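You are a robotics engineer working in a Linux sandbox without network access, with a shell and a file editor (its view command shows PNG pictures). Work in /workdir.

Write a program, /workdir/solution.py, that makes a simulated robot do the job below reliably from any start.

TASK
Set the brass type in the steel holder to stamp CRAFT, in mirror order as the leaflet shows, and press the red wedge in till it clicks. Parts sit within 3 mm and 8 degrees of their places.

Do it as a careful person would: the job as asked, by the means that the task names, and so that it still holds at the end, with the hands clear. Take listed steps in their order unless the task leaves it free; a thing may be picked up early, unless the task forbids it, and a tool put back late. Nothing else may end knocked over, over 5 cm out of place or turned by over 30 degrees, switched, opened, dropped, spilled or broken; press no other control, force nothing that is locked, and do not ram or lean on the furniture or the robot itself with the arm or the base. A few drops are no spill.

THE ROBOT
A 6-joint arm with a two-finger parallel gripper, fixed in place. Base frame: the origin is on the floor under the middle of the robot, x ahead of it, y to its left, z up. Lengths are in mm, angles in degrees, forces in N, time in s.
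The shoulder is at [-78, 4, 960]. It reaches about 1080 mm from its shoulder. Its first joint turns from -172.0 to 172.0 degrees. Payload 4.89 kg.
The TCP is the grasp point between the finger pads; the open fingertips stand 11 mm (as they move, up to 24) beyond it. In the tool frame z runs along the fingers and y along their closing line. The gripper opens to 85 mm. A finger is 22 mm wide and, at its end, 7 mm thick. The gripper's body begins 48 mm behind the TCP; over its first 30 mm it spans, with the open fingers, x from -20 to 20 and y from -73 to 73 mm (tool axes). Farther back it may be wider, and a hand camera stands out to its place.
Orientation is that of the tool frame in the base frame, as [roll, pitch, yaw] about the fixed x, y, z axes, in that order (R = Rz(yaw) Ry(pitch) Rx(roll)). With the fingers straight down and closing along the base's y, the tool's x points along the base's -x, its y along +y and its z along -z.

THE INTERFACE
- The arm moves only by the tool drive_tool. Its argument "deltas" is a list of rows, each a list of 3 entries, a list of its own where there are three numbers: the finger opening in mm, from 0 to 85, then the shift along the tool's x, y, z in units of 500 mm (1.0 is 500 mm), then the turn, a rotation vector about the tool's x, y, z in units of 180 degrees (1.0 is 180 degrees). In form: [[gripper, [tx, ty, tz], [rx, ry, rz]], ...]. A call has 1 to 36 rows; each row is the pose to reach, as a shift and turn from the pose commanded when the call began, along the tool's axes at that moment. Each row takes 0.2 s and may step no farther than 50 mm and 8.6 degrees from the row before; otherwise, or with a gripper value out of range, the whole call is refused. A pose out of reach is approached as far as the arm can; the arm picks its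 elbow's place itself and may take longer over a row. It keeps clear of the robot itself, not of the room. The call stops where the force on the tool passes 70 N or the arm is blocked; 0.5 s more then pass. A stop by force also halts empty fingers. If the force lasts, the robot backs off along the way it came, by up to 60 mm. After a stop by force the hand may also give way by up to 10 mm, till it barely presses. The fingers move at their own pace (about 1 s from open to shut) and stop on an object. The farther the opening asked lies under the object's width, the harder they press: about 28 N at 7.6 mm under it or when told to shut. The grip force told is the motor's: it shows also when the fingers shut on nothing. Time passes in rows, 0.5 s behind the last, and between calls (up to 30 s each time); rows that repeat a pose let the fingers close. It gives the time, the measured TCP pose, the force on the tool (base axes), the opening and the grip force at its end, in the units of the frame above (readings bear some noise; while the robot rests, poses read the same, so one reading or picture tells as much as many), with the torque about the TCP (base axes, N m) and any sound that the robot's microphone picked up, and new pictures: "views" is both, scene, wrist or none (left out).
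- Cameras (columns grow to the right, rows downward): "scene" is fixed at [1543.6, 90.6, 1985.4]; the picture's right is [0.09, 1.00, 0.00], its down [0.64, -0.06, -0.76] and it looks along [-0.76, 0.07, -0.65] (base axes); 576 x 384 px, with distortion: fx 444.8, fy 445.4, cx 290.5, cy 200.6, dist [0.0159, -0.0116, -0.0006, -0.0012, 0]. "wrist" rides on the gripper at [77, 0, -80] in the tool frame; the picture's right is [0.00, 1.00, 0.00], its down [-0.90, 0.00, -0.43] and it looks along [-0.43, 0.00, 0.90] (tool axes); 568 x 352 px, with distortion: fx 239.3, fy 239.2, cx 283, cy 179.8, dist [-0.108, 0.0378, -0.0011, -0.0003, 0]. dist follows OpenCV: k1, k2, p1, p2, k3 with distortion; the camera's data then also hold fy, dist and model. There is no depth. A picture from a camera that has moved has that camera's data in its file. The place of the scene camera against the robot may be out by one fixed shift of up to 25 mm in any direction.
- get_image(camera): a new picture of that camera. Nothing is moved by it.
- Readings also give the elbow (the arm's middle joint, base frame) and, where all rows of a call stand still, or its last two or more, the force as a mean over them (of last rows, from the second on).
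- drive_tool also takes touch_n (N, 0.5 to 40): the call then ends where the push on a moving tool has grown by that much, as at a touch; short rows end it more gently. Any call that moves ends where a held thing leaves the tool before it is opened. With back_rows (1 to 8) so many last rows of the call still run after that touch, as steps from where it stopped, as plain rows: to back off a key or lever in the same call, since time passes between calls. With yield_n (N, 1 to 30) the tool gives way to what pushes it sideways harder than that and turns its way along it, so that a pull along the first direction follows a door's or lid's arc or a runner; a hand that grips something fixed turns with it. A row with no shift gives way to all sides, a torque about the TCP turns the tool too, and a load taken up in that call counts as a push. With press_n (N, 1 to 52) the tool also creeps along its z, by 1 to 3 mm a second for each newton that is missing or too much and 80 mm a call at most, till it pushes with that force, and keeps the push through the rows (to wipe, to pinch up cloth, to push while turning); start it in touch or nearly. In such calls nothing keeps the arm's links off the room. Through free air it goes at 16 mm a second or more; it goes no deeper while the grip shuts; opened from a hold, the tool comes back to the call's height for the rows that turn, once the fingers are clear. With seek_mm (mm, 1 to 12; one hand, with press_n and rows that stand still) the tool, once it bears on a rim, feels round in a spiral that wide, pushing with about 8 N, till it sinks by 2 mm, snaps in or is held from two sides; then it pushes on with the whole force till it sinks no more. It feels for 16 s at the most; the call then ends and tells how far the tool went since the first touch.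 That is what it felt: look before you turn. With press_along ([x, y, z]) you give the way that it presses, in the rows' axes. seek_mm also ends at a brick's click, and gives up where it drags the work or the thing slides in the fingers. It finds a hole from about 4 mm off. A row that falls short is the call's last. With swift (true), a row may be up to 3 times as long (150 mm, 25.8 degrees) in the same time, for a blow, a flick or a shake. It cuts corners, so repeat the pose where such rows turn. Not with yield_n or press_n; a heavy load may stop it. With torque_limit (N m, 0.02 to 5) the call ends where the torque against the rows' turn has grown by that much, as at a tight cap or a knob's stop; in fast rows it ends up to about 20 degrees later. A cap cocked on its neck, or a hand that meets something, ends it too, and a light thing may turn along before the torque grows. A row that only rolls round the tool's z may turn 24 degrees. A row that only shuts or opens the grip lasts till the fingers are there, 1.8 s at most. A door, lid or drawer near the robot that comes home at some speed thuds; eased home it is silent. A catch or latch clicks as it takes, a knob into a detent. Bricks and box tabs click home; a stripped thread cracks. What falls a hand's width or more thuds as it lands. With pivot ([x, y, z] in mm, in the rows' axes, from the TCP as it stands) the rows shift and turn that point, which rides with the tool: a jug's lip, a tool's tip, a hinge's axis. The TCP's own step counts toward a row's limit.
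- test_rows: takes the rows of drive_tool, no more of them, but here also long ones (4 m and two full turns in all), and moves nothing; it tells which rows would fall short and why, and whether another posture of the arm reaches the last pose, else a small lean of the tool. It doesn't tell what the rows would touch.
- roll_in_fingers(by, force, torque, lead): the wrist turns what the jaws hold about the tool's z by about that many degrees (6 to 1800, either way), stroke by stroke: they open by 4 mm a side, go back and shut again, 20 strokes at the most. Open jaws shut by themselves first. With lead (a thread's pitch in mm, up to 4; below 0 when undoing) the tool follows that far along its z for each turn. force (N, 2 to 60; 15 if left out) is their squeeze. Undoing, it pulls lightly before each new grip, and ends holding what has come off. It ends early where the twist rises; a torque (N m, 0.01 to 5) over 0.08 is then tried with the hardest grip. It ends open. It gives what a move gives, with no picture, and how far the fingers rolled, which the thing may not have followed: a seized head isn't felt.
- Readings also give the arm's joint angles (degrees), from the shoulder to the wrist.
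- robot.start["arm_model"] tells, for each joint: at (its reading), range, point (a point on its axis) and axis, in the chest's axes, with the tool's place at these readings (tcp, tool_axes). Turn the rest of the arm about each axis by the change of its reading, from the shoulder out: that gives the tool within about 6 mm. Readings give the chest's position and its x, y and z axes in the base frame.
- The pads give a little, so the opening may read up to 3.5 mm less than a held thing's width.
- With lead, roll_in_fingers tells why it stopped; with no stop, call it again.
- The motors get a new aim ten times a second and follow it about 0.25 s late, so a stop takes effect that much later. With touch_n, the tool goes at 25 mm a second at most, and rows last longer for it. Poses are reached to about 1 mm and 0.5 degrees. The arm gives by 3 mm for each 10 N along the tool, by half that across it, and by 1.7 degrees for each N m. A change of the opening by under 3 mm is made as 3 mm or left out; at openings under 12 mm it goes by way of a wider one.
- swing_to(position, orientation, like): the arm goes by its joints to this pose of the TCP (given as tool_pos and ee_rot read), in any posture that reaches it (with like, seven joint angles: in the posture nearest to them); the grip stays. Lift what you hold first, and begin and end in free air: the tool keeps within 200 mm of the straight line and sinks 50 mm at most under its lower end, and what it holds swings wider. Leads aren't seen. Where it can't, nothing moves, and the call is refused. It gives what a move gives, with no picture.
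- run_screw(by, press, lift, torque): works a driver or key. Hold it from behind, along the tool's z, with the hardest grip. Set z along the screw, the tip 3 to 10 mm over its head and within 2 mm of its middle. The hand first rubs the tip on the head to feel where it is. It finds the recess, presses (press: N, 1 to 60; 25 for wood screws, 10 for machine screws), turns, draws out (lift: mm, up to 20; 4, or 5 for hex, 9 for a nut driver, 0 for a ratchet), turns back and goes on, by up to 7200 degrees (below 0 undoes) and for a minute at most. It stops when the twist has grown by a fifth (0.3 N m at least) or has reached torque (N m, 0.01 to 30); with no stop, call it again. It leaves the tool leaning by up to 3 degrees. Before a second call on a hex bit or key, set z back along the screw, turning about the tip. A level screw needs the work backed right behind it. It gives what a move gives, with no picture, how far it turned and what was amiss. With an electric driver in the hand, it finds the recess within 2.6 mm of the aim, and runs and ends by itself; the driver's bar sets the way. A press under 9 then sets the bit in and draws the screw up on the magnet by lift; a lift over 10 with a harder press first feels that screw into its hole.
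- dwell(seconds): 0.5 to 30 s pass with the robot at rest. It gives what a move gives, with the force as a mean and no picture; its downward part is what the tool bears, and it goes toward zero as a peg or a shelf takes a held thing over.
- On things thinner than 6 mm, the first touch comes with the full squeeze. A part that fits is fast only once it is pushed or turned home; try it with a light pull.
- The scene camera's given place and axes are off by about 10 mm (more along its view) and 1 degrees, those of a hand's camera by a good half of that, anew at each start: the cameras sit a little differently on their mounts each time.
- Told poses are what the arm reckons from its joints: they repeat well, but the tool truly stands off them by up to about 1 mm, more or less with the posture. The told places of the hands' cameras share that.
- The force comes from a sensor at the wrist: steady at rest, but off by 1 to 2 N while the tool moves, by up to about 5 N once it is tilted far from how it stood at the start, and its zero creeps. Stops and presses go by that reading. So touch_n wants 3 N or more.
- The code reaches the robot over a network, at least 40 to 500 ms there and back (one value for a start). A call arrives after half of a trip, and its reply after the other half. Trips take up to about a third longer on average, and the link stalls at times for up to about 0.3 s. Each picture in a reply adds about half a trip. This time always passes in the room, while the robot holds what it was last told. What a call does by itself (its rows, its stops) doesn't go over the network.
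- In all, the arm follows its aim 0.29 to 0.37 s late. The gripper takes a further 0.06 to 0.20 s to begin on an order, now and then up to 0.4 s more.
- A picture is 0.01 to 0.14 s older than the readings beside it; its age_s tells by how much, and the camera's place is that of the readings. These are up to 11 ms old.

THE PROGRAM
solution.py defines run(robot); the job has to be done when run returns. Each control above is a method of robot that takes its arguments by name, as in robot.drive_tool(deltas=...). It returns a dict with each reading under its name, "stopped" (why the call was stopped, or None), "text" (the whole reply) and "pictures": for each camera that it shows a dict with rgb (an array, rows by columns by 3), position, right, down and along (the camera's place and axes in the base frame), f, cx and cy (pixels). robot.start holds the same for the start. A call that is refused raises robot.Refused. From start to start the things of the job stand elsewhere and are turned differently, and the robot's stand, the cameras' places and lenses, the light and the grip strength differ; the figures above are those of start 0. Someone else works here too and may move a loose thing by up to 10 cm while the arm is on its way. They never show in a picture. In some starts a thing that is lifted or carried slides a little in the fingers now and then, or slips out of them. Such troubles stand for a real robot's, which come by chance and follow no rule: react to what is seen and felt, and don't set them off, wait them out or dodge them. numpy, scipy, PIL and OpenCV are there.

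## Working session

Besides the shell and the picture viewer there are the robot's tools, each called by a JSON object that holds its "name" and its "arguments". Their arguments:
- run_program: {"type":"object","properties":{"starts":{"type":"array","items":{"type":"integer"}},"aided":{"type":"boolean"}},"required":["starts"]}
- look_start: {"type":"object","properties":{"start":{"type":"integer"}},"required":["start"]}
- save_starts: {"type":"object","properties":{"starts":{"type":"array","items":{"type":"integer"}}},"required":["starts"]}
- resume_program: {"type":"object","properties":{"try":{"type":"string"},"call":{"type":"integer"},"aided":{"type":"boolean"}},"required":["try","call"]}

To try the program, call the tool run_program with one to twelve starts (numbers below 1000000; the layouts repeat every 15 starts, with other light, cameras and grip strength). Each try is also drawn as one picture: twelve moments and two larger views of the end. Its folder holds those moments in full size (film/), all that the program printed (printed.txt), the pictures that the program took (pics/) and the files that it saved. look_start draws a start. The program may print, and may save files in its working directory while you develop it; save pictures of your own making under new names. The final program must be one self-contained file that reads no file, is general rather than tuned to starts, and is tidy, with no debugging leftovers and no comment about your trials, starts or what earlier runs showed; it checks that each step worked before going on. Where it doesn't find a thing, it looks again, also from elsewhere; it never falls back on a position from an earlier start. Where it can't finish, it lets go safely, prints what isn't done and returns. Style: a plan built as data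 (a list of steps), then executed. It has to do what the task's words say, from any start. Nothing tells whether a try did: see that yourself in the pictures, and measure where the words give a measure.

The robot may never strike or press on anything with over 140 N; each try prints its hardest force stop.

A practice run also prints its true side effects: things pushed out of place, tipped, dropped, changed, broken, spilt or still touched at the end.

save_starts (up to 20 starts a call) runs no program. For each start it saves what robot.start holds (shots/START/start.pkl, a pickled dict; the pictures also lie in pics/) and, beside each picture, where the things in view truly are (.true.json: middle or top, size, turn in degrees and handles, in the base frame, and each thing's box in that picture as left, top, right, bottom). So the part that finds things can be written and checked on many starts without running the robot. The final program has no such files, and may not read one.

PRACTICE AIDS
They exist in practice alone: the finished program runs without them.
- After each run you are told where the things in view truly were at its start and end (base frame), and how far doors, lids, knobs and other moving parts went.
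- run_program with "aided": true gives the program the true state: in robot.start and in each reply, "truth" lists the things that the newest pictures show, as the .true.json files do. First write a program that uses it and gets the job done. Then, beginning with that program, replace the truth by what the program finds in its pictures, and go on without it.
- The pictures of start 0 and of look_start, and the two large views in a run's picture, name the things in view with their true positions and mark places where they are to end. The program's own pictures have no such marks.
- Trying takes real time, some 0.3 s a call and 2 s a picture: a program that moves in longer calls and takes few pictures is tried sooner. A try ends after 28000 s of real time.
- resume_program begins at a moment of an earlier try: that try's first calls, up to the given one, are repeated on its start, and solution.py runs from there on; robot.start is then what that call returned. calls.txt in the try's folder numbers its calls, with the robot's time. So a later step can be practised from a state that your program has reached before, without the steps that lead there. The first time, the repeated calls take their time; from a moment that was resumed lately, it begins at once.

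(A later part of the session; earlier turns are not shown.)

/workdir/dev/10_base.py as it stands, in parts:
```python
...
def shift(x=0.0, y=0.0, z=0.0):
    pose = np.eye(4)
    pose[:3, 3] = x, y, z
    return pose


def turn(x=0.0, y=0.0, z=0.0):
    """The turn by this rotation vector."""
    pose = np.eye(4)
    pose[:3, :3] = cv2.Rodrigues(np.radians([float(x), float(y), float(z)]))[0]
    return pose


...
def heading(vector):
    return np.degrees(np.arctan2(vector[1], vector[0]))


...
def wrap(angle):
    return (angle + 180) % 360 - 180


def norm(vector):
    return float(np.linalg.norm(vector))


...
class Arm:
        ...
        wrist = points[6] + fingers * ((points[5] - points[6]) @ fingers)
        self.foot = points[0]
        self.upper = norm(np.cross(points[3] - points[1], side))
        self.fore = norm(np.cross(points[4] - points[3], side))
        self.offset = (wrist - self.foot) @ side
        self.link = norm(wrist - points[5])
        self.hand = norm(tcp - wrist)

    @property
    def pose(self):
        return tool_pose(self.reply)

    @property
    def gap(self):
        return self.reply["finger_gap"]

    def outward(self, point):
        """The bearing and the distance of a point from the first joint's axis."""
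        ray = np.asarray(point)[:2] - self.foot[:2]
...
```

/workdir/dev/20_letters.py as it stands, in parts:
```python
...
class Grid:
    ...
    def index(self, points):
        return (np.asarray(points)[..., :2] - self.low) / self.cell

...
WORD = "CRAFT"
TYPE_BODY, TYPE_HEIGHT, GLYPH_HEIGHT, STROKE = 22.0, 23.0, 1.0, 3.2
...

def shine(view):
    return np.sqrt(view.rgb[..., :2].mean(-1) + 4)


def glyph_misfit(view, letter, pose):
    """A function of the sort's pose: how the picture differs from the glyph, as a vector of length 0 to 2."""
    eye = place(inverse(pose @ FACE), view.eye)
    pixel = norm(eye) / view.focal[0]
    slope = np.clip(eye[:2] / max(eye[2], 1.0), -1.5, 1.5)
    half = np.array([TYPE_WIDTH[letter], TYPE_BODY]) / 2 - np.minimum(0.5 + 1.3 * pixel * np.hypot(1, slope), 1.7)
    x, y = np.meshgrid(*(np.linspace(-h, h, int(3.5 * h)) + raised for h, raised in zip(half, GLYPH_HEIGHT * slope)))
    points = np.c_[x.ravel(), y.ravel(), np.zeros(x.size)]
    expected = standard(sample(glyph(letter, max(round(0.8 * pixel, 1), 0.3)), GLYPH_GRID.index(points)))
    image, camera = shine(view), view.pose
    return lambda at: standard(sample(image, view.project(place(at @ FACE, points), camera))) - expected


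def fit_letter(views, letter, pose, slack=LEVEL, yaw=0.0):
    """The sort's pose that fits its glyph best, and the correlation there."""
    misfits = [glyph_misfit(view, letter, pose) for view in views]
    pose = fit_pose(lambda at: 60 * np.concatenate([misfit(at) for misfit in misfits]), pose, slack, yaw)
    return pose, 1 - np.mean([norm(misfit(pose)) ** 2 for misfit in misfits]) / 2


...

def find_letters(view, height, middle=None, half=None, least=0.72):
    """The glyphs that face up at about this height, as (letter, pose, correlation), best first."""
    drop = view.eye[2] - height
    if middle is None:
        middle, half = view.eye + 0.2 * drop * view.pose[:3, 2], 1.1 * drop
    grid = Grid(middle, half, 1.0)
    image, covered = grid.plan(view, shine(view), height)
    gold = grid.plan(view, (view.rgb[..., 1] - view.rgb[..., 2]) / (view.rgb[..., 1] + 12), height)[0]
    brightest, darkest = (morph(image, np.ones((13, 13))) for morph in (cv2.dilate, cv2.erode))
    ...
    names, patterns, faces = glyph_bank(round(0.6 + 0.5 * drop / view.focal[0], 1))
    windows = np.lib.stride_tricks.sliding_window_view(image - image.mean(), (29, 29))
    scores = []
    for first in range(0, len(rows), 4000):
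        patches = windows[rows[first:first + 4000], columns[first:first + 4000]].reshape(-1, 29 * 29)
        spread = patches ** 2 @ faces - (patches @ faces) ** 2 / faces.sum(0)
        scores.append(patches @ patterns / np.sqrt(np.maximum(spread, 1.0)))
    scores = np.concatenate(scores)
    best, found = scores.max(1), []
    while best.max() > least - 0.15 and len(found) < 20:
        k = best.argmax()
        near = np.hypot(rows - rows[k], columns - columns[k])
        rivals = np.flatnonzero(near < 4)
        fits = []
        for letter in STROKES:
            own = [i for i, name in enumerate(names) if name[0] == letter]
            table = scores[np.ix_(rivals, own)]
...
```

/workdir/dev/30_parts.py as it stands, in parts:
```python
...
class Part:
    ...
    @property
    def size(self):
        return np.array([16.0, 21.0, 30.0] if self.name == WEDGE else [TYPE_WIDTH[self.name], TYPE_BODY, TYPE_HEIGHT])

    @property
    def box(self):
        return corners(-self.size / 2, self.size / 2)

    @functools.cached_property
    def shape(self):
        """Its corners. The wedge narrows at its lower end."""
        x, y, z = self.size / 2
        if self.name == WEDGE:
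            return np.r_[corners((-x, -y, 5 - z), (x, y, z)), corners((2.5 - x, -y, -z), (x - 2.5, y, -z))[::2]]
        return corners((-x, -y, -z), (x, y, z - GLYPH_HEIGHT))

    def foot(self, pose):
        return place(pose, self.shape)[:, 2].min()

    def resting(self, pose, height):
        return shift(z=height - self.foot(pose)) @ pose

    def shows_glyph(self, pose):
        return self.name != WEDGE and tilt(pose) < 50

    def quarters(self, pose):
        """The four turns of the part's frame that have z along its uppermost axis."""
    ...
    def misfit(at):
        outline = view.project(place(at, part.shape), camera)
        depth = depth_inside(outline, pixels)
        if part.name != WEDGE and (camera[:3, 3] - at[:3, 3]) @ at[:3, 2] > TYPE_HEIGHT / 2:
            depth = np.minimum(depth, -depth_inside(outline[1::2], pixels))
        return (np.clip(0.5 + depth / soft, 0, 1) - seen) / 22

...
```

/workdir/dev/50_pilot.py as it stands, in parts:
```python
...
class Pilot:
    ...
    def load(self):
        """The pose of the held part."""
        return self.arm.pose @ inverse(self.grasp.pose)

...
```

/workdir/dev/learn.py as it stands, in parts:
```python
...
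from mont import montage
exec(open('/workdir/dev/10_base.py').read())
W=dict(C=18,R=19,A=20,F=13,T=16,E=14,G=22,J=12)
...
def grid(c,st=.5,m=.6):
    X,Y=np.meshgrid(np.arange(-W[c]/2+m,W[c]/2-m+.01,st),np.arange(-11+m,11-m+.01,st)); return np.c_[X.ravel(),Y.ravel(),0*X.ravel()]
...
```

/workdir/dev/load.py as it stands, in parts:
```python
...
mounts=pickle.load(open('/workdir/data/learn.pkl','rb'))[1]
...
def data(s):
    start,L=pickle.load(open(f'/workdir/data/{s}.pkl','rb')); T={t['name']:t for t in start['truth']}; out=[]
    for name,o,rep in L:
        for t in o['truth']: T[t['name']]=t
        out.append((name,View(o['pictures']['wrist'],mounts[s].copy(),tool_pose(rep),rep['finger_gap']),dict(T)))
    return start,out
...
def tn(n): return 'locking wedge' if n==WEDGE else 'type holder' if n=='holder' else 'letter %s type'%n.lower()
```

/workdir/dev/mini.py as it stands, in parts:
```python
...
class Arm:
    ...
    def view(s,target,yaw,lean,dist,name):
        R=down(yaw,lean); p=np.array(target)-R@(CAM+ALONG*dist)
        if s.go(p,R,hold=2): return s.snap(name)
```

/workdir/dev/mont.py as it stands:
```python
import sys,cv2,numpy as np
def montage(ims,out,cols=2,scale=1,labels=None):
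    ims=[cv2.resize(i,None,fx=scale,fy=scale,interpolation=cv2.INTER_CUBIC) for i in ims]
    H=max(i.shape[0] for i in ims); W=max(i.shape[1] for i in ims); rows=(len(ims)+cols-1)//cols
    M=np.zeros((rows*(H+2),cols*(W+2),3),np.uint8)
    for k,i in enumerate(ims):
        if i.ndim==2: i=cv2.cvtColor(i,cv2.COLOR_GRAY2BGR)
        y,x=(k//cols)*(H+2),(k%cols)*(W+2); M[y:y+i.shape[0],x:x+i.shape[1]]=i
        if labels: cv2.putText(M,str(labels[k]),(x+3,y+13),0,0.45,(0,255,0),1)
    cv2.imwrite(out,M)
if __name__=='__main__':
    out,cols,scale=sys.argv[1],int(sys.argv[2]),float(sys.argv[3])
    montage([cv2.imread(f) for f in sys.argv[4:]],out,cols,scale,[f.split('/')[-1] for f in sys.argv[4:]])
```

```bash
cd /workdir && cat > dev/t_let2.py <<'E'
exec(open('/workdir/dev/load.py').read())
mounts.update(pickle.load(open('/workdir/data/mounts.pkl','rb')))
allg={'survey':[],'near':[]}
for s in range(0,15):
    start,D=data(s); bad=[]
    for i,(name,v,T) in enumerate(D):
        if name=='survey' and i>=6 or name in('wedge','holder'): continue
        for c,P,sc in find_letters(v,763):
            near=[(n,t) for n,t in T.items() if n.startswith('letter') and norm(P[:2,3]-t['centre'][:2])<16]
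            if not near: continue
            n,t=near[0]; e=abs(wrap(heading(P[:3,0])-t['yaw']))
            if n==tn(c) and e<10:
                if c in WORD: allg['survey' if name=='survey' else 'near'].append(sc)
            else: bad.append((i,name[:3],n[7],c,round(e),round(float(sc),2),round(norm(P[:2,3]-t['centre'][:2]))))
    print(s,bad)
for k,x in allg.items(): print(k,len(x),np.percentile(x,[0,1,5,10,50]))
E
python dev/t_let2.py
```

```text
0 [(1, 'sur', 'a', 'F', 151, 0.77, 11), (1, 'sur', 'a', 'F', 63, 0.75, 11), (1, 'sur', 'a', 'J', 60, 0.75, 12), (1, 'sur', 'a', 'F', 118, 0.73, 15), (5, 'sur', 'g', 'F', 67, 0.79, 15), (13, 'cal', 'a', 'J', 157, 0.76, 7), (15, 'cal', 'a', 'J', 2, 0.78, 8), (16, 'cal', 'a', 'J', 2, 0.8, 8), (16, 'cal', 'a', 'J', 174, 0.8, 12), (17, 'cal', 'a', 'J', 152, 0.85, 6), (17, 'cal', 'e', 'J', 142, 0.82, 15), (17, 'cal', 'c', 'F', 176, 0.81, 9), (17, 'cal', 'g', 'J', 82, 0.79, 6), (17, 'cal', 'a', 'J', 172, 0.75, 12), (17, 'cal', 'e', 'E', 177, 0.74, 9), (17, 'cal', 'a', 'F', 138, 0.73, 12), (18, 'cal', 'c', 'F', 21, 0.76, 14), (18, 'cal', 'c', 'J', 76, 0.76, 9), (23, 'let', 'c', 'F', 178, 0.82, 9), (24, 'let', 'a', 'J', 152, 0.85, 6), (24, 'let', 'a', 'J', 92, 0.82, 13), (25, 'let', 'g', 'J', 64, 0.79, 12), (25, 'let', 'e', 'J', 88, 0.79, 10), (26, 'let', 'a', 'J', 1, 0.76, 7), (27, 'let', 't', 'T', 180, 0.95, 5)]
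1 [(12, 'cal', 'a', 'J', 4, 0.77, 8), (12, 'cal', 't', 'J', 87, 0.75, 11), (12, 'cal', 'a', 'F', 65, 0.73, 10), (13, 'cal', 't', 'T', 180, 0.88, 5), (13, 'cal', 'a', 'J', 4, 0.73, 9), (14, 'cal', 'a', 'J', 90, 0.72, 12), (15, 'cal', 'a', 'J', 0, 0.76, 8), (16, 'cal', 't', 'J', 0, 0.77, 10), (17, 'cal', 'e', 'J', 123, 0.83, 13), (17, 'cal', 't', 'J', 0, 0.81, 11), (17, 'cal', 'e', 'E', 178, 0.78, 11), (17, 'cal', 'a', 'J', 4, 0.77, 8), (17, 'cal', 't', 'F', 76, 0.75, 15), (17, 'cal', 'a', 'J', 25, 0.75, 11), (17, 'cal', 'a', 'J', 90, 0.73, 13), (18, 'cal', 'a', 'J', 1, 0.77, 8), (18, 'cal', 't', 'J', 3, 0.75, 11), (18, 'cal', 'a', 'J', 103, 0.72, 16), (18, 'cal', 'a', 'J', 67, 0.72, 10), (24, 'let', 'r', 'F', 99, 0.77, 11), (25, 'let', 't', 'T', 180, 0.95, 5), (25, 'let', 't', 'J', 0, 0.84, 10), (25, 'let', 'a', 'J', 2, 0.77, 8), (25, 'let', 't', 'J', 87, 0.74, 11), (25, 'let', 'a', 'J', 92, 0.73, 12), (27, 'let', 'e', 'J', 128, 0.76, 15), (27, 'let', 'a', 'J', 2, 0.73, 8), (27, 'let', 'a', 'J', 25, 0.73, 12)]
2 [(5, 'sur', 'e', 'J', 103, 0.81, 12), (12, 'cal', 't', 'T', 179, 0.82, 5), (13, 'cal', 't', 'T', 180, 0.84, 5), (14, 'cal', 't', 'T', 179, 0.83, 5), (15, 'cal', 'e', 'J', 90, 0.73, 12), (16, 'cal', 't', 'T', 180, 0.93, 5), (16, 'cal', 'e', 'F', 166, 0.73, 13), (17, 'cal', 't', 'T', 179, 0.9, 5), (17, 'cal', 'c', 'J', 18, 0.84, 8), (17, 'cal', 'c', 'J', 32, 0.84, 14), (17, 'cal', 'e', 'J', 155, 0.81, 15), (17, 'cal', 'g', 'J', 63, 0.78, 12), (17, 'cal', 'e', 'E', 179, 0.73, 9), (18, 'cal', 't', 'F', 25, 0.76, 10), (23, 'let', 'g', 'J', 31, 0.78, 13), (23, 'let', 'e', 'J', 85, 0.74, 15), (23, 'let', 'g', 'J', 46, 0.73, 16), (23, 'let', 'e', 'F', 103, 0.73, 14), (24, 'let', 'g', 'F', 26, 0.73, 15), (24, 'let', 'a', 'F', 38, 0.72, 12), (25, 'let', 'a', 'J', 175, 0.79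, 12), (25, 'let', 'a', 'F', 84, 0.74, 9), (26, 'let', 'j', 'T', 0, 0.85, 9), (27, 'let', 't', 'T', 179, 0.85, 5)]
3 [(0, 'sur', 'a', 'J', 102, 0.85, 12), (0, 'sur', 'a', 'J', 155, 0.81, 8), (1, 'sur', 'a', 'J', 91, 0.83, 11), (1, 'sur', 'a', 'J', 16, 0.77, 12), (1, 'sur', 'a', 'J', 152, 0.76, 12), (12, 'cal', 't', 'J', 44, 0.73, 13), (13, 'cal', 't', 'T', 180, 0.92, 5), (14, 'cal', 't', 'J', 179, 0.9, 3), (15, 'cal', 'a', 'J', 155, 0.77, 8), (16, 'cal', 'a', 'J', 100, 0.84, 11), (17, 'cal', 'a', 'J', 88, 0.82, 11), (17, 'cal', 't', 'J', 88, 0.79, 12), (17, 'cal', 'j', 'J', 73, 0.76, 13), (17, 'cal', 'a', 'J', 59, 0.72, 15), (18, 'cal', 't', 'J', 38, 0.83, 13), (18, 'cal', 'a', 'J', 90, 0.76, 11), (18, 'cal', 'f', 'J', 89, 0.73, 11), (18, 'cal', 'f', 'J', 1, 0.72, 10), (25, 'let', 'a', 'J', 175, 0.73, 12), (26, 'let', 't', 'T', 90, 0.77, 8), (27, 'let', 't', 'T', 180, 0.91, 5), (27, 'let', 'a', 'J', 98, 0.83, 11), (27, 'let', 't', 'J', 174, 0.74, 8)]
4 [(1, 'sur', 'a', 'F', 148, 0.76, 12), (1, 'sur', 'a', 'J', 144, 0.76, 13), (13, 'cal', 'a', 'J', 3, 0.75, 9), (13, 'cal', 'a', 'J', 91, 0.72, 11), (14, 'cal', 'f', 'T', 176, 0.74, 7), (15, 'cal', 'a', 'J', 2, 0.79, 9), (16, 'cal', 't', 'J', 174, 0.92, 3), (16, 'cal', 'a', 'J', 0, 0.8, 9), (17, 'cal', 't', 'T', 179, 0.84, 6), (17, 'cal', 'c', 'C', 131, 0.79, 3), (17, 'cal', 'c', 'F', 147, 0.77, 7), (17, 'cal', 'g', 'J', 86, 0.76, 0), (17, 'cal', 'c', 'J', 115, 0.76, 13), (17, 'cal', 'f', 'F', 104, 0.74, 11), (17, 'cal', 'a', 'F', 144, 0.74, 13), (17, 'cal', 'a', 'J', 147, 0.72, 14), (17, 'cal', 'f', 'F', 22, 0.72, 13), (18, 'cal', 'c', 'F', 175, 0.84, 8), (18, 'cal', 'c', 'F', 32, 0.76, 7), (18, 'cal', 'f', 'J', 162, 0.75, 14), (23, 'let', 'c', 'F', 173, 0.8, 8), (23, 'let', 't', 'J', 1, 0.77, 11), (23, 'let', 'c', 'J', 32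, 0.76, 10), (23, 'let', 'c', 'J', 79, 0.73, 12), (24, 'let', 'r', 'J', 13, 0.73, 12), (25, 'let', 't', 'F', 91, 0.84, 9), (25, 'let', 'a', 'J', 90, 0.75, 11), (25, 'let', 'a', 'J', 178, 0.75, 12), (25, 'let', 'e', 'J', 123, 0.73, 14), (26, 'let', 'f', 'J', 78, 0.73, 11)]
5 [(0, 'sur', 'a', 'J', 1, 0.81, 10), (0, 'sur', 'a', 'J', 60, 0.75, 12), (0, 'sur', 't', 'F', 21, 0.74, 12), (5, 'sur', 'c', 'F', 171, 0.86, 7), (15, 'cal', 't', 'T', 179, 0.75, 7), (16, 'cal', 'a', 'J', 163, 0.73, 12), (17, 'cal', 'a', 'J', 90, 0.74, 11), (17, 'cal', 'e', 'T', 94, 0.73, 9), (18, 'cal', 'a', 'J', 27, 0.78, 8), (18, 'cal', 'r', 'J', 42, 0.77, 14), (18, 'cal', 'a', 'J', 3, 0.75, 9), (23, 'let', 'c', 'F', 172, 0.79, 8), (26, 'let', 'j', 'T', 1, 0.81, 9)]
6 [(12, 'cal', 't', 'T', 180, 0.81, 5), (12, 'cal', 'r', 'J', 51, 0.74, 10), (13, 'cal', 'c', 'J', 69, 0.75, 8), (13, 'cal', 'r', 'J', 47, 0.74, 8), (14, 'cal', 'r', 'J', 0, 0.75, 11), (16, 'cal', 'r', 'J', 0, 0.79, 11), (17, 'cal', 't', 'T', 179, 0.93, 5), (17, 'cal', 'e', 'J', 141, 0.81, 15), (17, 'cal', 'g', 'J', 62, 0.8, 14), (17, 'cal', 'c', 'J', 74, 0.79, 8), (17, 'cal', 'g', 'J', 80, 0.78, 4), (17, 'cal', 'r', 'J', 52, 0.76, 9), (17, 'cal', 'r', 'J', 6, 0.74, 12), (17, 'cal', 'e', 'E', 179, 0.74, 11), (18, 'cal', 'r', 'J', 131, 0.8, 14), (18, 'cal', 'r', 'J', 49, 0.79, 9), (18, 'cal', 'f', 'J', 93, 0.75, 10), (18, 'cal', 't', 'J', 131, 0.75, 13), (23, 'let', 'e', 'J', 87, 0.78, 12), (23, 'let', 'r', 'J', 51, 0.77, 10), (23, 'let', 'e', 'F', 71, 0.74, 13), (23, 'let', 'c', 'F', 104, 0.73, 11), (24, 'let', 't', 'T', 180, 0.86, 5), (24, 'let', 't', 'J', 179, 0.86, 2), (24, 'let', 'c', 'J', 65, 0.77, 9), (24, 'let', 'f', 'J', 90, 0.76, 11), (25, 'let', 'j', 'T', 0, 0.82, 8), (25, 'let', 'a', 'J', 170, 0.75, 12), (27, 'let', 'f', 'J', 93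, 0.73, 10), (27, 'let', 'e', 'T', 96, 0.72, 11)]
7 [(0, 'sur', 't', 'J', 1, 0.84, 9), (1, 'sur', 't', 'J', 1, 0.83, 10), (5, 'sur', 'a', 'J', 19, 0.85, 10), (13, 'cal', 'e', 'E', 176, 0.72, 10), (16, 'cal', 't', 'J', 69, 0.77, 15), (17, 'cal', 'g', 'J', 61, 0.8, 12), (17, 'cal', 'g', 'J', 78, 0.77, 7), (17, 'cal', 'e', 'E', 178, 0.75, 8), (17, 'cal', 'c', 'J', 144, 0.72, 13), (18, 'cal', 'f', 'J', 176, 0.77, 11), (18, 'cal', 'c', 'J', 112, 0.77, 14), (25, 'let', 'a', 'J', 0, 0.84, 9), (25, 'let', 'a', 'J', 27, 0.78, 7), (25, 'let', 'j', 'T', 2, 0.77, 9), (26, 'let', 'e', 'E', 180, 0.72, 10)]
8 [(0, 'sur', 't', 'T', 180, 0.93, 6), (0, 'sur', 't', 'J', 93, 0.77, 15), (1, 'sur', 'c', 'J', 128, 0.78, 13), (15, 'cal', 't', 'T', 179, 0.74, 8), (16, 'cal', 't', 'T', 176, 0.77, 8), (16, 'cal', 'a', 'F', 64, 0.75, 11), (16, 'cal', 'a', 'F', 84, 0.73, 9), (17, 'cal', 't', 'T', 179, 0.81, 7), (17, 'cal', 'a', 'J', 24, 0.8, 8), (17, 'cal', 'g', 'T', 102, 0.79, 15), (17, 'cal', 'a', 'J', 0, 0.75, 9), (17, 'cal', 'a', 'J', 65, 0.75, 11), (17, 'cal', 't', 'F', 7, 0.75, 7), (17, 'cal', 'a', 'J', 121, 0.72, 11), (18, 'cal', 't', 'T', 177, 0.87, 7), (18, 'cal', 't', 'J', 175, 0.74, 8), (24, 'let', 'a', 'J', 154, 0.83, 7), (24, 'let', 'a', 'J', 125, 0.77, 14), (25, 'let', 't', 'F', 3, 0.8, 6), (26, 'let', 'c', 'F', 56, 0.83, 8), (26, 'let', 'c', 'T', 87, 0.74, 5), (27, 'let', 'a', 'J', 67, 0.73, 11), (27, 'let', 'a', 'J', 2, 0.73, 9)]
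9 [(0, 'sur', 't', 'T', 179, 0.88, 5), (1, 'sur', 't', 'J', 176, 0.83, 8), (1, 'sur', 'c', 'J', 152, 0.75, 13), (1, 'sur', 'c', 'F', 23, 0.73, 12), (13, 'cal', 't', 'J', 92, 0.78, 11), (14, 'cal', 't', 'F', 6, 0.78, 9), (15, 'cal', 't', 'T', 179, 0.93, 4), (15, 'cal', 'c', 'F', 177, 0.74, 10), (16, 'cal', 't', 'T', 180, 0.92, 4), (16, 'cal', 'c', 'F', 171, 0.79, 9), (16, 'cal', 'c', 'F', 35, 0.79, 7), (16, 'cal', 'c', 'J', 165, 0.77, 11), (17, 'cal', 't', 'T', 179, 0.93, 4), (17, 'cal', 't', 'J', 91, 0.83, 11), (17, 'cal', 'r', 'J', 49, 0.81, 11), (17, 'cal', 'a', 'J', 61, 0.78, 12), (17, 'cal', 'e', 'F', 22, 0.77, 14), (17, 'cal', 'f', 'J', 89, 0.76, 11), (17, 'cal', 'e', 'F', 175, 0.72, 14), (18, 'cal', 'a', 'J', 168, 0.85, 11), (18, 'cal', 'f', 'J', 42, 0.78, 13), (18, 'cal', 'a', 'J', 58, 0.75, 13), (18, 'cal', 'f', 'F', 95, 0.75, 9), (18, 'cal', 't', 'J', 91, 0.74, 11), (23, 'let', 't', 'F', 93, 0.73, 15), (24, 'let', 'e', 'J', 179, 0.76, 12), (25, 'let', 't', 'T', 180, 0.83, 6), (25, 'let', 'a', 'J', 1, 0.75, 8), (26, 'let', 'a', 'J', 63, 0.75, 12), (26, 'let', 't', 'T', 88, 0.73, 8), (27, 'let', 't', 'T', 179, 0.86, 5), (27, 'let', 'a', 'J', 0, 0.8, 8), (27, 'let', 'a', 'J', 170, 0.79, 11), (27, 'let', 'c', 'J', 173, 0.79, 12), (27, 'let', 'a', 'J', 157, 0.76, 6), (27, 'let', 'c', 'J', 68, 0.74, 7), (27, 'let', 'a', 'J', 58, 0.74, 13)]
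10 [(0, 'sur', 'a', 'J', 22, 0.83, 6), (0, 'sur', 'a', 'J', 20, 0.8, 12), (0, 'sur', 'a', 'F', 61, 0.77, 13), (0, 'sur', 'r', 'J', 146, 0.75, 12), (0, 'sur', 'a', 'J', 67, 0.72, 11), (1, 'sur', 'a', 'F', 147, 0.79, 13), (1, 'sur', 'a', 'F', 61, 0.75, 12), (1, 'sur', 'a', 'J', 91, 0.74, 12), (12, 'cal', 'a', 'J', 0, 0.73, 10), (15, 'cal', 't', 'T', 180, 0.78, 6), (16, 'cal', 'a', 'J', 24, 0.79, 7), (17, 'cal', 'e', 'J', 135, 0.85, 14), (17, 'cal', 't', 'J', 168, 0.78, 5), (17, 'cal', 'a', 'F', 77, 0.75, 9), (17, 'cal', 'e', 'E', 179, 0.73, 10), (17, 'cal', 'r', 'J', 166, 0.73, 11), (18, 'cal', 'a', 'J', 153, 0.83, 8), (18, 'cal', 'a', 'J', 119, 0.79, 12), (18, 'cal', 'a', 'J', 159, 0.73, 12), (23, 'let', 'e', 'J', 172, 0.8, 13), (23, 'let', 'a', 'J', 109, 0.77, 7), (23, 'let', 'e', 'F', 32, 0.74, 7), (25, 'let', 'a', 'J', 4, 0.78, 10), (26, 'let', 'j', 'T', 1, 0.83, 8), (26, 'let', 't', 'J', 91, 0.76, 11), (27, 'let', 't', 'T', 179, 0.86, 5), (27, 'let', 'j', 'J', 172, 0.79, 16), (27, 'let', 't', 'J', 91, 0.75, 12)]
11 [(0, 'sur', 't', 'J', 160, 0.76, 14), (0, 'sur', 'r', 'J', 98, 0.73, 10), (1, 'sur', 't', 'T', 179, 0.92, 3), (1, 'sur', 't', 'J', 0, 0.86, 9), (1, 'sur', 'c', 'F', 36, 0.84, 2), (1, 'sur', 't', 'J', 172, 0.78, 11), (1, 'sur', 'r', 'J', 179, 0.77, 16), (1, 'sur', 'r', 'F', 93, 0.74, 10), (2, 'sur', 'c', 'F', 41, 0.83, 2), (2, 'sur', 't', 'J', 2, 0.82, 9), (2, 'sur', 't', 'J', 176, 0.82, 9), (2, 'sur', 'r', 'J', 53, 0.81, 10), (2, 'sur', 'f', 'J', 3, 0.78, 7), (2, 'sur', 'r', 'J', 6, 0.74, 11), (3, 'sur', 'e', 'J', 94, 0.79, 14), (3, 'sur', 'r', 'J', 106, 0.73, 14), (4, 'sur', 'a', 'J', 99, 0.85, 16), (4, 'sur', 'e', 'J', 80, 0.8, 16), (5, 'sur', 'a', 'J', 92, 0.85, 15), (5, 'sur', 'e', 'F', 107, 0.79, 15), (12, 'cal', 'r', 'J', 142, 0.75, 12), (12, 'cal', 'f',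 'T', 0, 0.74, 3), (13, 'cal', 'r', 'J', 51, 0.73, 11), (14, 'cal', 'f', 'F', 94, 0.75, 6), (16, 'cal', 't', 'J', 0, 0.79, 9), (17, 'cal', 't', 'J', 3, 0.79, 9), (17, 'cal', 'e', 'J', 134, 0.79, 15), (17, 'cal', 'g', 'F', 43, 0.77, 15), (17, 'cal', 'r', 'J', 50, 0.76, 9), (17, 'cal', 'g', 'J', 81, 0.76, 6), (17, 'cal', 'f', 'F', 101, 0.76, 8), (17, 'cal', 'e', 'E', 179, 0.74, 9), (17, 'cal', 'r', 'J', 6, 0.73, 11), (18, 'cal', 'r', 'J', 125, 0.81, 13), (18, 'cal', 'r', 'J', 49, 0.78, 10), (18, 'cal', 't', 'J', 177, 0.77, 8), (24, 'let', 'f', 'F', 92, 0.78, 6), (24, 'let', 't', 'J', 2, 0.75, 9), (24, 'let', 't', 'T', 88, 0.74, 9), (25, 'let', 'a', 'J', 92, 0.81, 13), (25, 'let', 'a', 'J', 153, 0.79, 6), (25, 'let', 'j', 'J', 169, 0.77, 15), (25, 'let', 'j', 'J', 92, 0.72, 14), (26, 'let', 'r', 'J', 50, 0.74, 10), (27, 'let', 't', 'J', 4, 0.74, 9), (27, 'let', 'f', 'F', 102, 0.73, 8)]
12 [(0, 'sur', 'r', 'J', 44, 0.77, 15), (1, 'sur', 'r', 'J', 89, 0.77, 12), (1, 'sur', 'r', 'F', 148, 0.75, 16), (15, 'cal', 'e', 'J', 178, 0.78, 13), (15, 'cal', 'a', 'J', 26, 0.78, 8), (16, 'cal', 'g', 'J', 60, 0.78, 10), (16, 'cal', 'a', 'J', 3, 0.75, 8), (17, 'cal', 'g', 'J', 37, 0.86, 9), (17, 'cal', 'e', 'J', 173, 0.81, 14), (17, 'cal', 'e', 'J', 175, 0.81, 14), (17, 'cal', 'r', 'J', 48, 0.8, 16), (17, 'cal', 'g', 'J', 19, 0.8, 15), (17, 'cal', 'a', 'J', 174, 0.78, 13), (17, 'cal', 'a', 'F', 136, 0.74, 12), (17, 'cal', 'a', 'F', 75, 0.73, 8), (18, 'cal', 'a', 'J', 152, 0.82, 8), (18, 'cal', 'a', 'J', 139, 0.8, 15), (18, 'cal', 'e', 'J', 176, 0.77, 13), (18, 'cal', 'a', 'J', 164, 0.74, 12), (18, 'cal', 'a', 'J', 32, 0.73, 12), (23, 'let', 'r', 'J', 91, 0.75, 11), (23, 'let', 'c', 'F', 179, 0.73, 9), (23, 'let', 'r', 'J', 27, 0.72, 13), (24, 'let', 't', 'F', 4, 0.84, 7), (24, 'let', 't',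 'T', 180, 0.84, 7), (24, 'let', 'c', 'F', 173, 0.79, 8), (24, 'let', 'g', 'J', 119, 0.74, 14), (25, 'let', 'a', 'J', 25, 0.79, 8), (25, 'let', 'e', 'J', 171, 0.78, 13), (25, 'let', 'e', 'F', 32, 0.73, 8), (25, 'let', 'a', 'J', 172, 0.72, 13), (26, 'let', 't', 'J', 176, 0.89, 4), (26, 'let', 'r', 'J', 2, 0.77, 10), (26, 'let', 'g', 'F', 46, 0.76, 15), (26, 'let', 'e', 'F', 76, 0.72, 12), (27, 'let', 't', 'T', 180, 0.84, 6)]
13 [(12, 'cal', 'c', 'F', 177, 0.72, 8), (14, 'cal', 'c', 'F', 176, 0.79, 8), (16, 'cal', 'c', 'F', 176, 0.8, 8), (17, 'cal', 'c', 'F', 174, 0.83, 8), (17, 'cal', 'r', 'J', 60, 0.74, 15), (17, 'cal', 'e', 'J', 134, 0.73, 13), (18, 'cal', 'r', 'J', 93, 0.79, 11), (23, 'let', 'c', 'F', 176, 0.8, 8), (23, 'let', 'r', 'J', 55, 0.73, 15), (24, 'let', 'a', 'J', 155, 0.81, 8), (24, 'let', 'a', 'J', 110, 0.77, 12), (25, 'let', 't', 'T', 180, 0.91, 5), (25, 'let', 'a', 'J', 25, 0.82, 7), (25, 'let', 't', 'J', 1, 0.73, 10), (25, 'let', 'a', 'J', 91, 0.72, 11), (26, 'let', 't', 'T', 180, 0.91, 4), (26, 'let', 'a', 'J', 89, 0.78, 11), (26, 'let', 'a', 'J', 2, 0.78, 10), (26, 'let', 'a', 'J', 179, 0.73, 11), (27, 'let', 'a', 'J', 4, 0.76, 10)]
14 [(0, 'sur', 'r', 'J', 50, 0.8, 12), (0, 'sur', 'r', 'J', 123, 0.73, 13), (1, 'sur', 'r', 'J', 50, 0.82, 12), (1, 'sur', 't', 'J', 1, 0.81, 9), (1, 'sur', 'r', 'F', 25, 0.77, 15), (15, 'cal', 't', 'J', 177, 0.76, 9), (16, 'cal', 'r', 'J', 50, 0.81, 12), (16, 'cal', 'a', 'F', 63, 0.76, 12), (16, 'cal', 'a', 'J', 5, 0.73, 10), (17, 'cal', 'r', 'J', 53, 0.8, 13), (17, 'cal', 'e', 'J', 134, 0.78, 15), (17, 'cal', 'r', 'J', 174, 0.75, 16), (17, 'cal', 'a', 'J', 59, 0.74, 12), (17, 'cal', 'e', 'E', 180, 0.73, 14), (18, 'cal', 't', 'T', 180, 0.88, 3), (18, 'cal', 'f', 'J', 36, 0.77, 15), (18, 'cal', 'r', 'J', 52, 0.76, 13), (23,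 'let', 'c', 'F', 172, 0.78, 8), (23, 'let', 'g', 'J', 66, 0.74, 15), (25, 'let', 'f', 'J', 86, 0.75, 13), (26, 'let', 'r', 'J', 48, 0.77, 12), (27, 'let', 'f', 'J', 91, 0.8, 12), (27, 'let', 'a', 'J', 168, 0.77, 12), (27, 'let', 'r', 'J', 174, 0.75, 16), (27, 'let', 'a', 'J', 1, 0.74, 10), (27, 'let', 'r', 'J', 137, 0.74, 6)]
survey 281 [0.96 0.96 0.97 0.98 0.99]
near 371 [0.8  0.87 0.93 0.95 0.99]
```

```bash
cd /workdir && python - <<'E'
p='/workdir/dev/20_letters.py'; s=open(p).read()
old=s[s.index("def shine(view):"):s.index("def glyph_misfit")]
new='''def shine(view):
    return np.sqrt(view.rgb[..., :2].mean(-1) + 4)


def yellow(view):
    return np.sqrt(np.maximum(view.rgb[..., 1] - view.rgb[..., 2], 0) + 10)


'''
s=s.replace(old,new)
s=s.replace("def glyph_misfit(view, letter, pose):","def glyph_misfit(view, letter, pose, channel=shine):").replace("image, camera = shine(view), view.pose","image, camera = channel(view), view.pose")
open(p,'w').write(s)
E
cat > /tmp/a.py <<'E'
exec(open('/workdir/dev/load.py').read())
mounts.update(pickle.load(open('/workdir/data/mounts.pkl','rb')))
G={'true':[],'flip':[],'other':[]}
for s in range(0,15):
    start,D=data(s)
    for i,(name,v,T) in enumerate(D):
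        if name=='survey' and i>=3 or name in('wedge','holder') or (i%2 and name!='survey'): continue
        for c,P,sc in find_letters(v,763):
            near=[(n,t) for n,t in T.items() if n.startswith('letter') and norm(P[:2,3]-t['centre'][:2])<16]
            if not near: continue
            n,t=near[0]; e=abs(wrap(heading(P[:3,0])-t['yaw']))
            y=1-norm(glyph_misfit(v,c,P,yellow)(P))**2/2
            if n==tn(c) and e<10:
                if c in WORD: G['true'].append((sc,y))
            else: G['flip' if c=='T' else 'other'].append((sc,y))
for k,x in G.items():
    x=np.array(x); x=np.c_[x,x.mean(1),x.min(1)]; print(k,len(x)); print(np.percentile(x,[0,1,5,50] if k=='true' else [50,90,99,100],axis=0).T)
E
python /tmp/a.py
```

```text
true 324
[[0.8  0.87 0.93 0.99]
 [0.82 0.84 0.9  0.96]
 [0.84 0.89 0.93 0.97]
 [0.8  0.84 0.89 0.96]]
flip 23
[[0.83 0.92 0.93 0.93]
 [0.72 0.81 0.85 0.86]
 [0.79 0.84 0.86 0.87]
 [0.72 0.81 0.82 0.82]]
other 164
[[0.77 0.83 0.9  0.92]
 [0.54 0.75 0.85 0.87]
 [0.65 0.77 0.88 0.88]
 [0.54 0.73 0.85 0.87]]
```

```bash
cd /workdir && python - <<'E'
p='/workdir/dev/20_letters.py'; s=open(p).read()
s=s.replace('''    return pose, 1 - np.mean([norm(misfit(pose)) ** 2 for misfit in misfits]) / 2
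''','''    misfits += [glyph_misfit(view, letter, pose, yellow) for view in views]
    return pose, 1 - np.mean([norm(misfit(pose)) ** 2 for misfit in misfits]) / 2
''')
old=s[s.index("    best, found = scores.max(1), []"):]
new='''    yaws = np.array([yaw for _, yaw in names])
    alike = np.array([[a == b for a, _ in names] for b, _ in names]) & (np.abs(wrap(yaws - yaws[:, None])) < 45)
    fits = []
    for _ in range(25):
        k = scores.max(1).argmax()
        top, rivals = scores[k].max(), np.flatnonzero(np.hypot(rows - rows[k], columns - columns[k]) < 9)
        if top < 0.6:
            break
        table = scores[rivals]
        for _ in range(5):
            i, j = np.unravel_index(table.argmax(), table.shape)
            if table[i, j] > max(0.55, top - 0.2):
                point = grid.point(rows[rivals[i]] + 14, columns[rivals[i]] + 14, height - TYPE_HEIGHT / 2)
                fits.append((names[j][0], *fit_letter([view], names[j][0], shift(*point) @ turn(z=yaws[j]))))
            table[:, alike[j]] = 0
        scores[rivals] = 0
    found = []
    for letter, pose, match in sorted(fits, key=lambda fit: -fit[2]):
        if match > least and all(norm((pose - other)[:3, 3]) > 12.5 for _, other, _ in found):
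            found.append((letter, pose, match))
    return found
'''
s=s.replace(old,new).replace("least=0.72):","least=0.86):")
# cache the channels per view
old=s[s.index("def shine(view):"):s.index("def glyph_misfit")]
s=s.replace(old,"")
s=s.replace("def glyph_misfit(view, letter, pose, channel=shine):","def glyph_misfit(view, image, letter, pose):").replace("    image, camera = channel(view), view.pose\n","    camera = view.pose\n")
s=s.replace("glyph_misfit(view, letter, pose) for","glyph_misfit(view, view.shine, letter, pose) for").replace("glyph_misfit(view, letter, pose, yellow)","glyph_misfit(view, view.yellow, letter, pose)")
s=s.replace("shine(view)","view.shine")
open(p,'w').write(s)
p='/workdir/dev/40_relief.py'; s=open(p).read(); s=s.replace("shine(view)","view.shine"); open(p,'w').write(s)
p='/workdir/dev/10_base.py'; s=open(p).read()
s=s.replace('''    @property
    def pose(self):
        return self.told''','''    @functools.cached_property
    def shine(self):
        return np.sqrt(self.rgb[..., :2].mean(-1) + 4)

    @functools.cached_property
    def yellow(self):
        return np.sqrt(np.maximum(self.rgb[..., 1] - self.rgb[..., 2], 0) + 10)

    @property
    def pose(self):
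        return self.told''')
open(p,'w').write(s)
E
cat > dev/t_let2.py <<'E'
exec(open('/workdir/dev/load.py').read())
mounts.update(pickle.load(open('/workdir/data/mounts.pkl','rb')))
allg={'survey':[],'near':[]}; bad=[]; t0=time.time(); nv=0
for s in range(0,15):
    start,D=data(s)
    for i,(name,v,T) in enumerate(D):
        if name=='survey' and i>=6 or name in('wedge','holder'): continue
        nv+=1
        for c,P,sc in find_letters(v,763):
            near=[(n,t) for n,t in T.items() if n.startswith('letter') and norm(P[:2,3]-t['centre'][:2])<30]
            if not near: continue
            n,t=min(near,key=lambda a:norm(P[:2,3]-a[1]['centre'][:2])); e=abs(wrap(heading(P[:3,0])-t['yaw']))
            if n==tn(c) and e<10:
                if c in WORD: allg['survey' if name=='survey' else 'near'].append(sc)
            else: bad.append((s,i,n[7],c,round(e),round(float(sc),2),round(norm(P[:2,3]-t['centre'][:2]))))
print(len(bad),bad[:20],(time.time()-t0)/nv)
for k,x in allg.items(): print(k,len(x),np.percentile(x,[0,1,5,10,50]))
E
python dev/t_let2.py
```

```text
3 [(4, 16, 't', 'J', 174, 0.88, 3), (9, 0, 't', 'J', 178, 0.88, 3), (12, 26, 't', 'J', 176, 0.88, 4)] 0.37496055232153996
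survey 283 [0.87 0.9  0.93 0.94 0.96]
near 374 [0.86 0.89 0.93 0.94 0.98]
```

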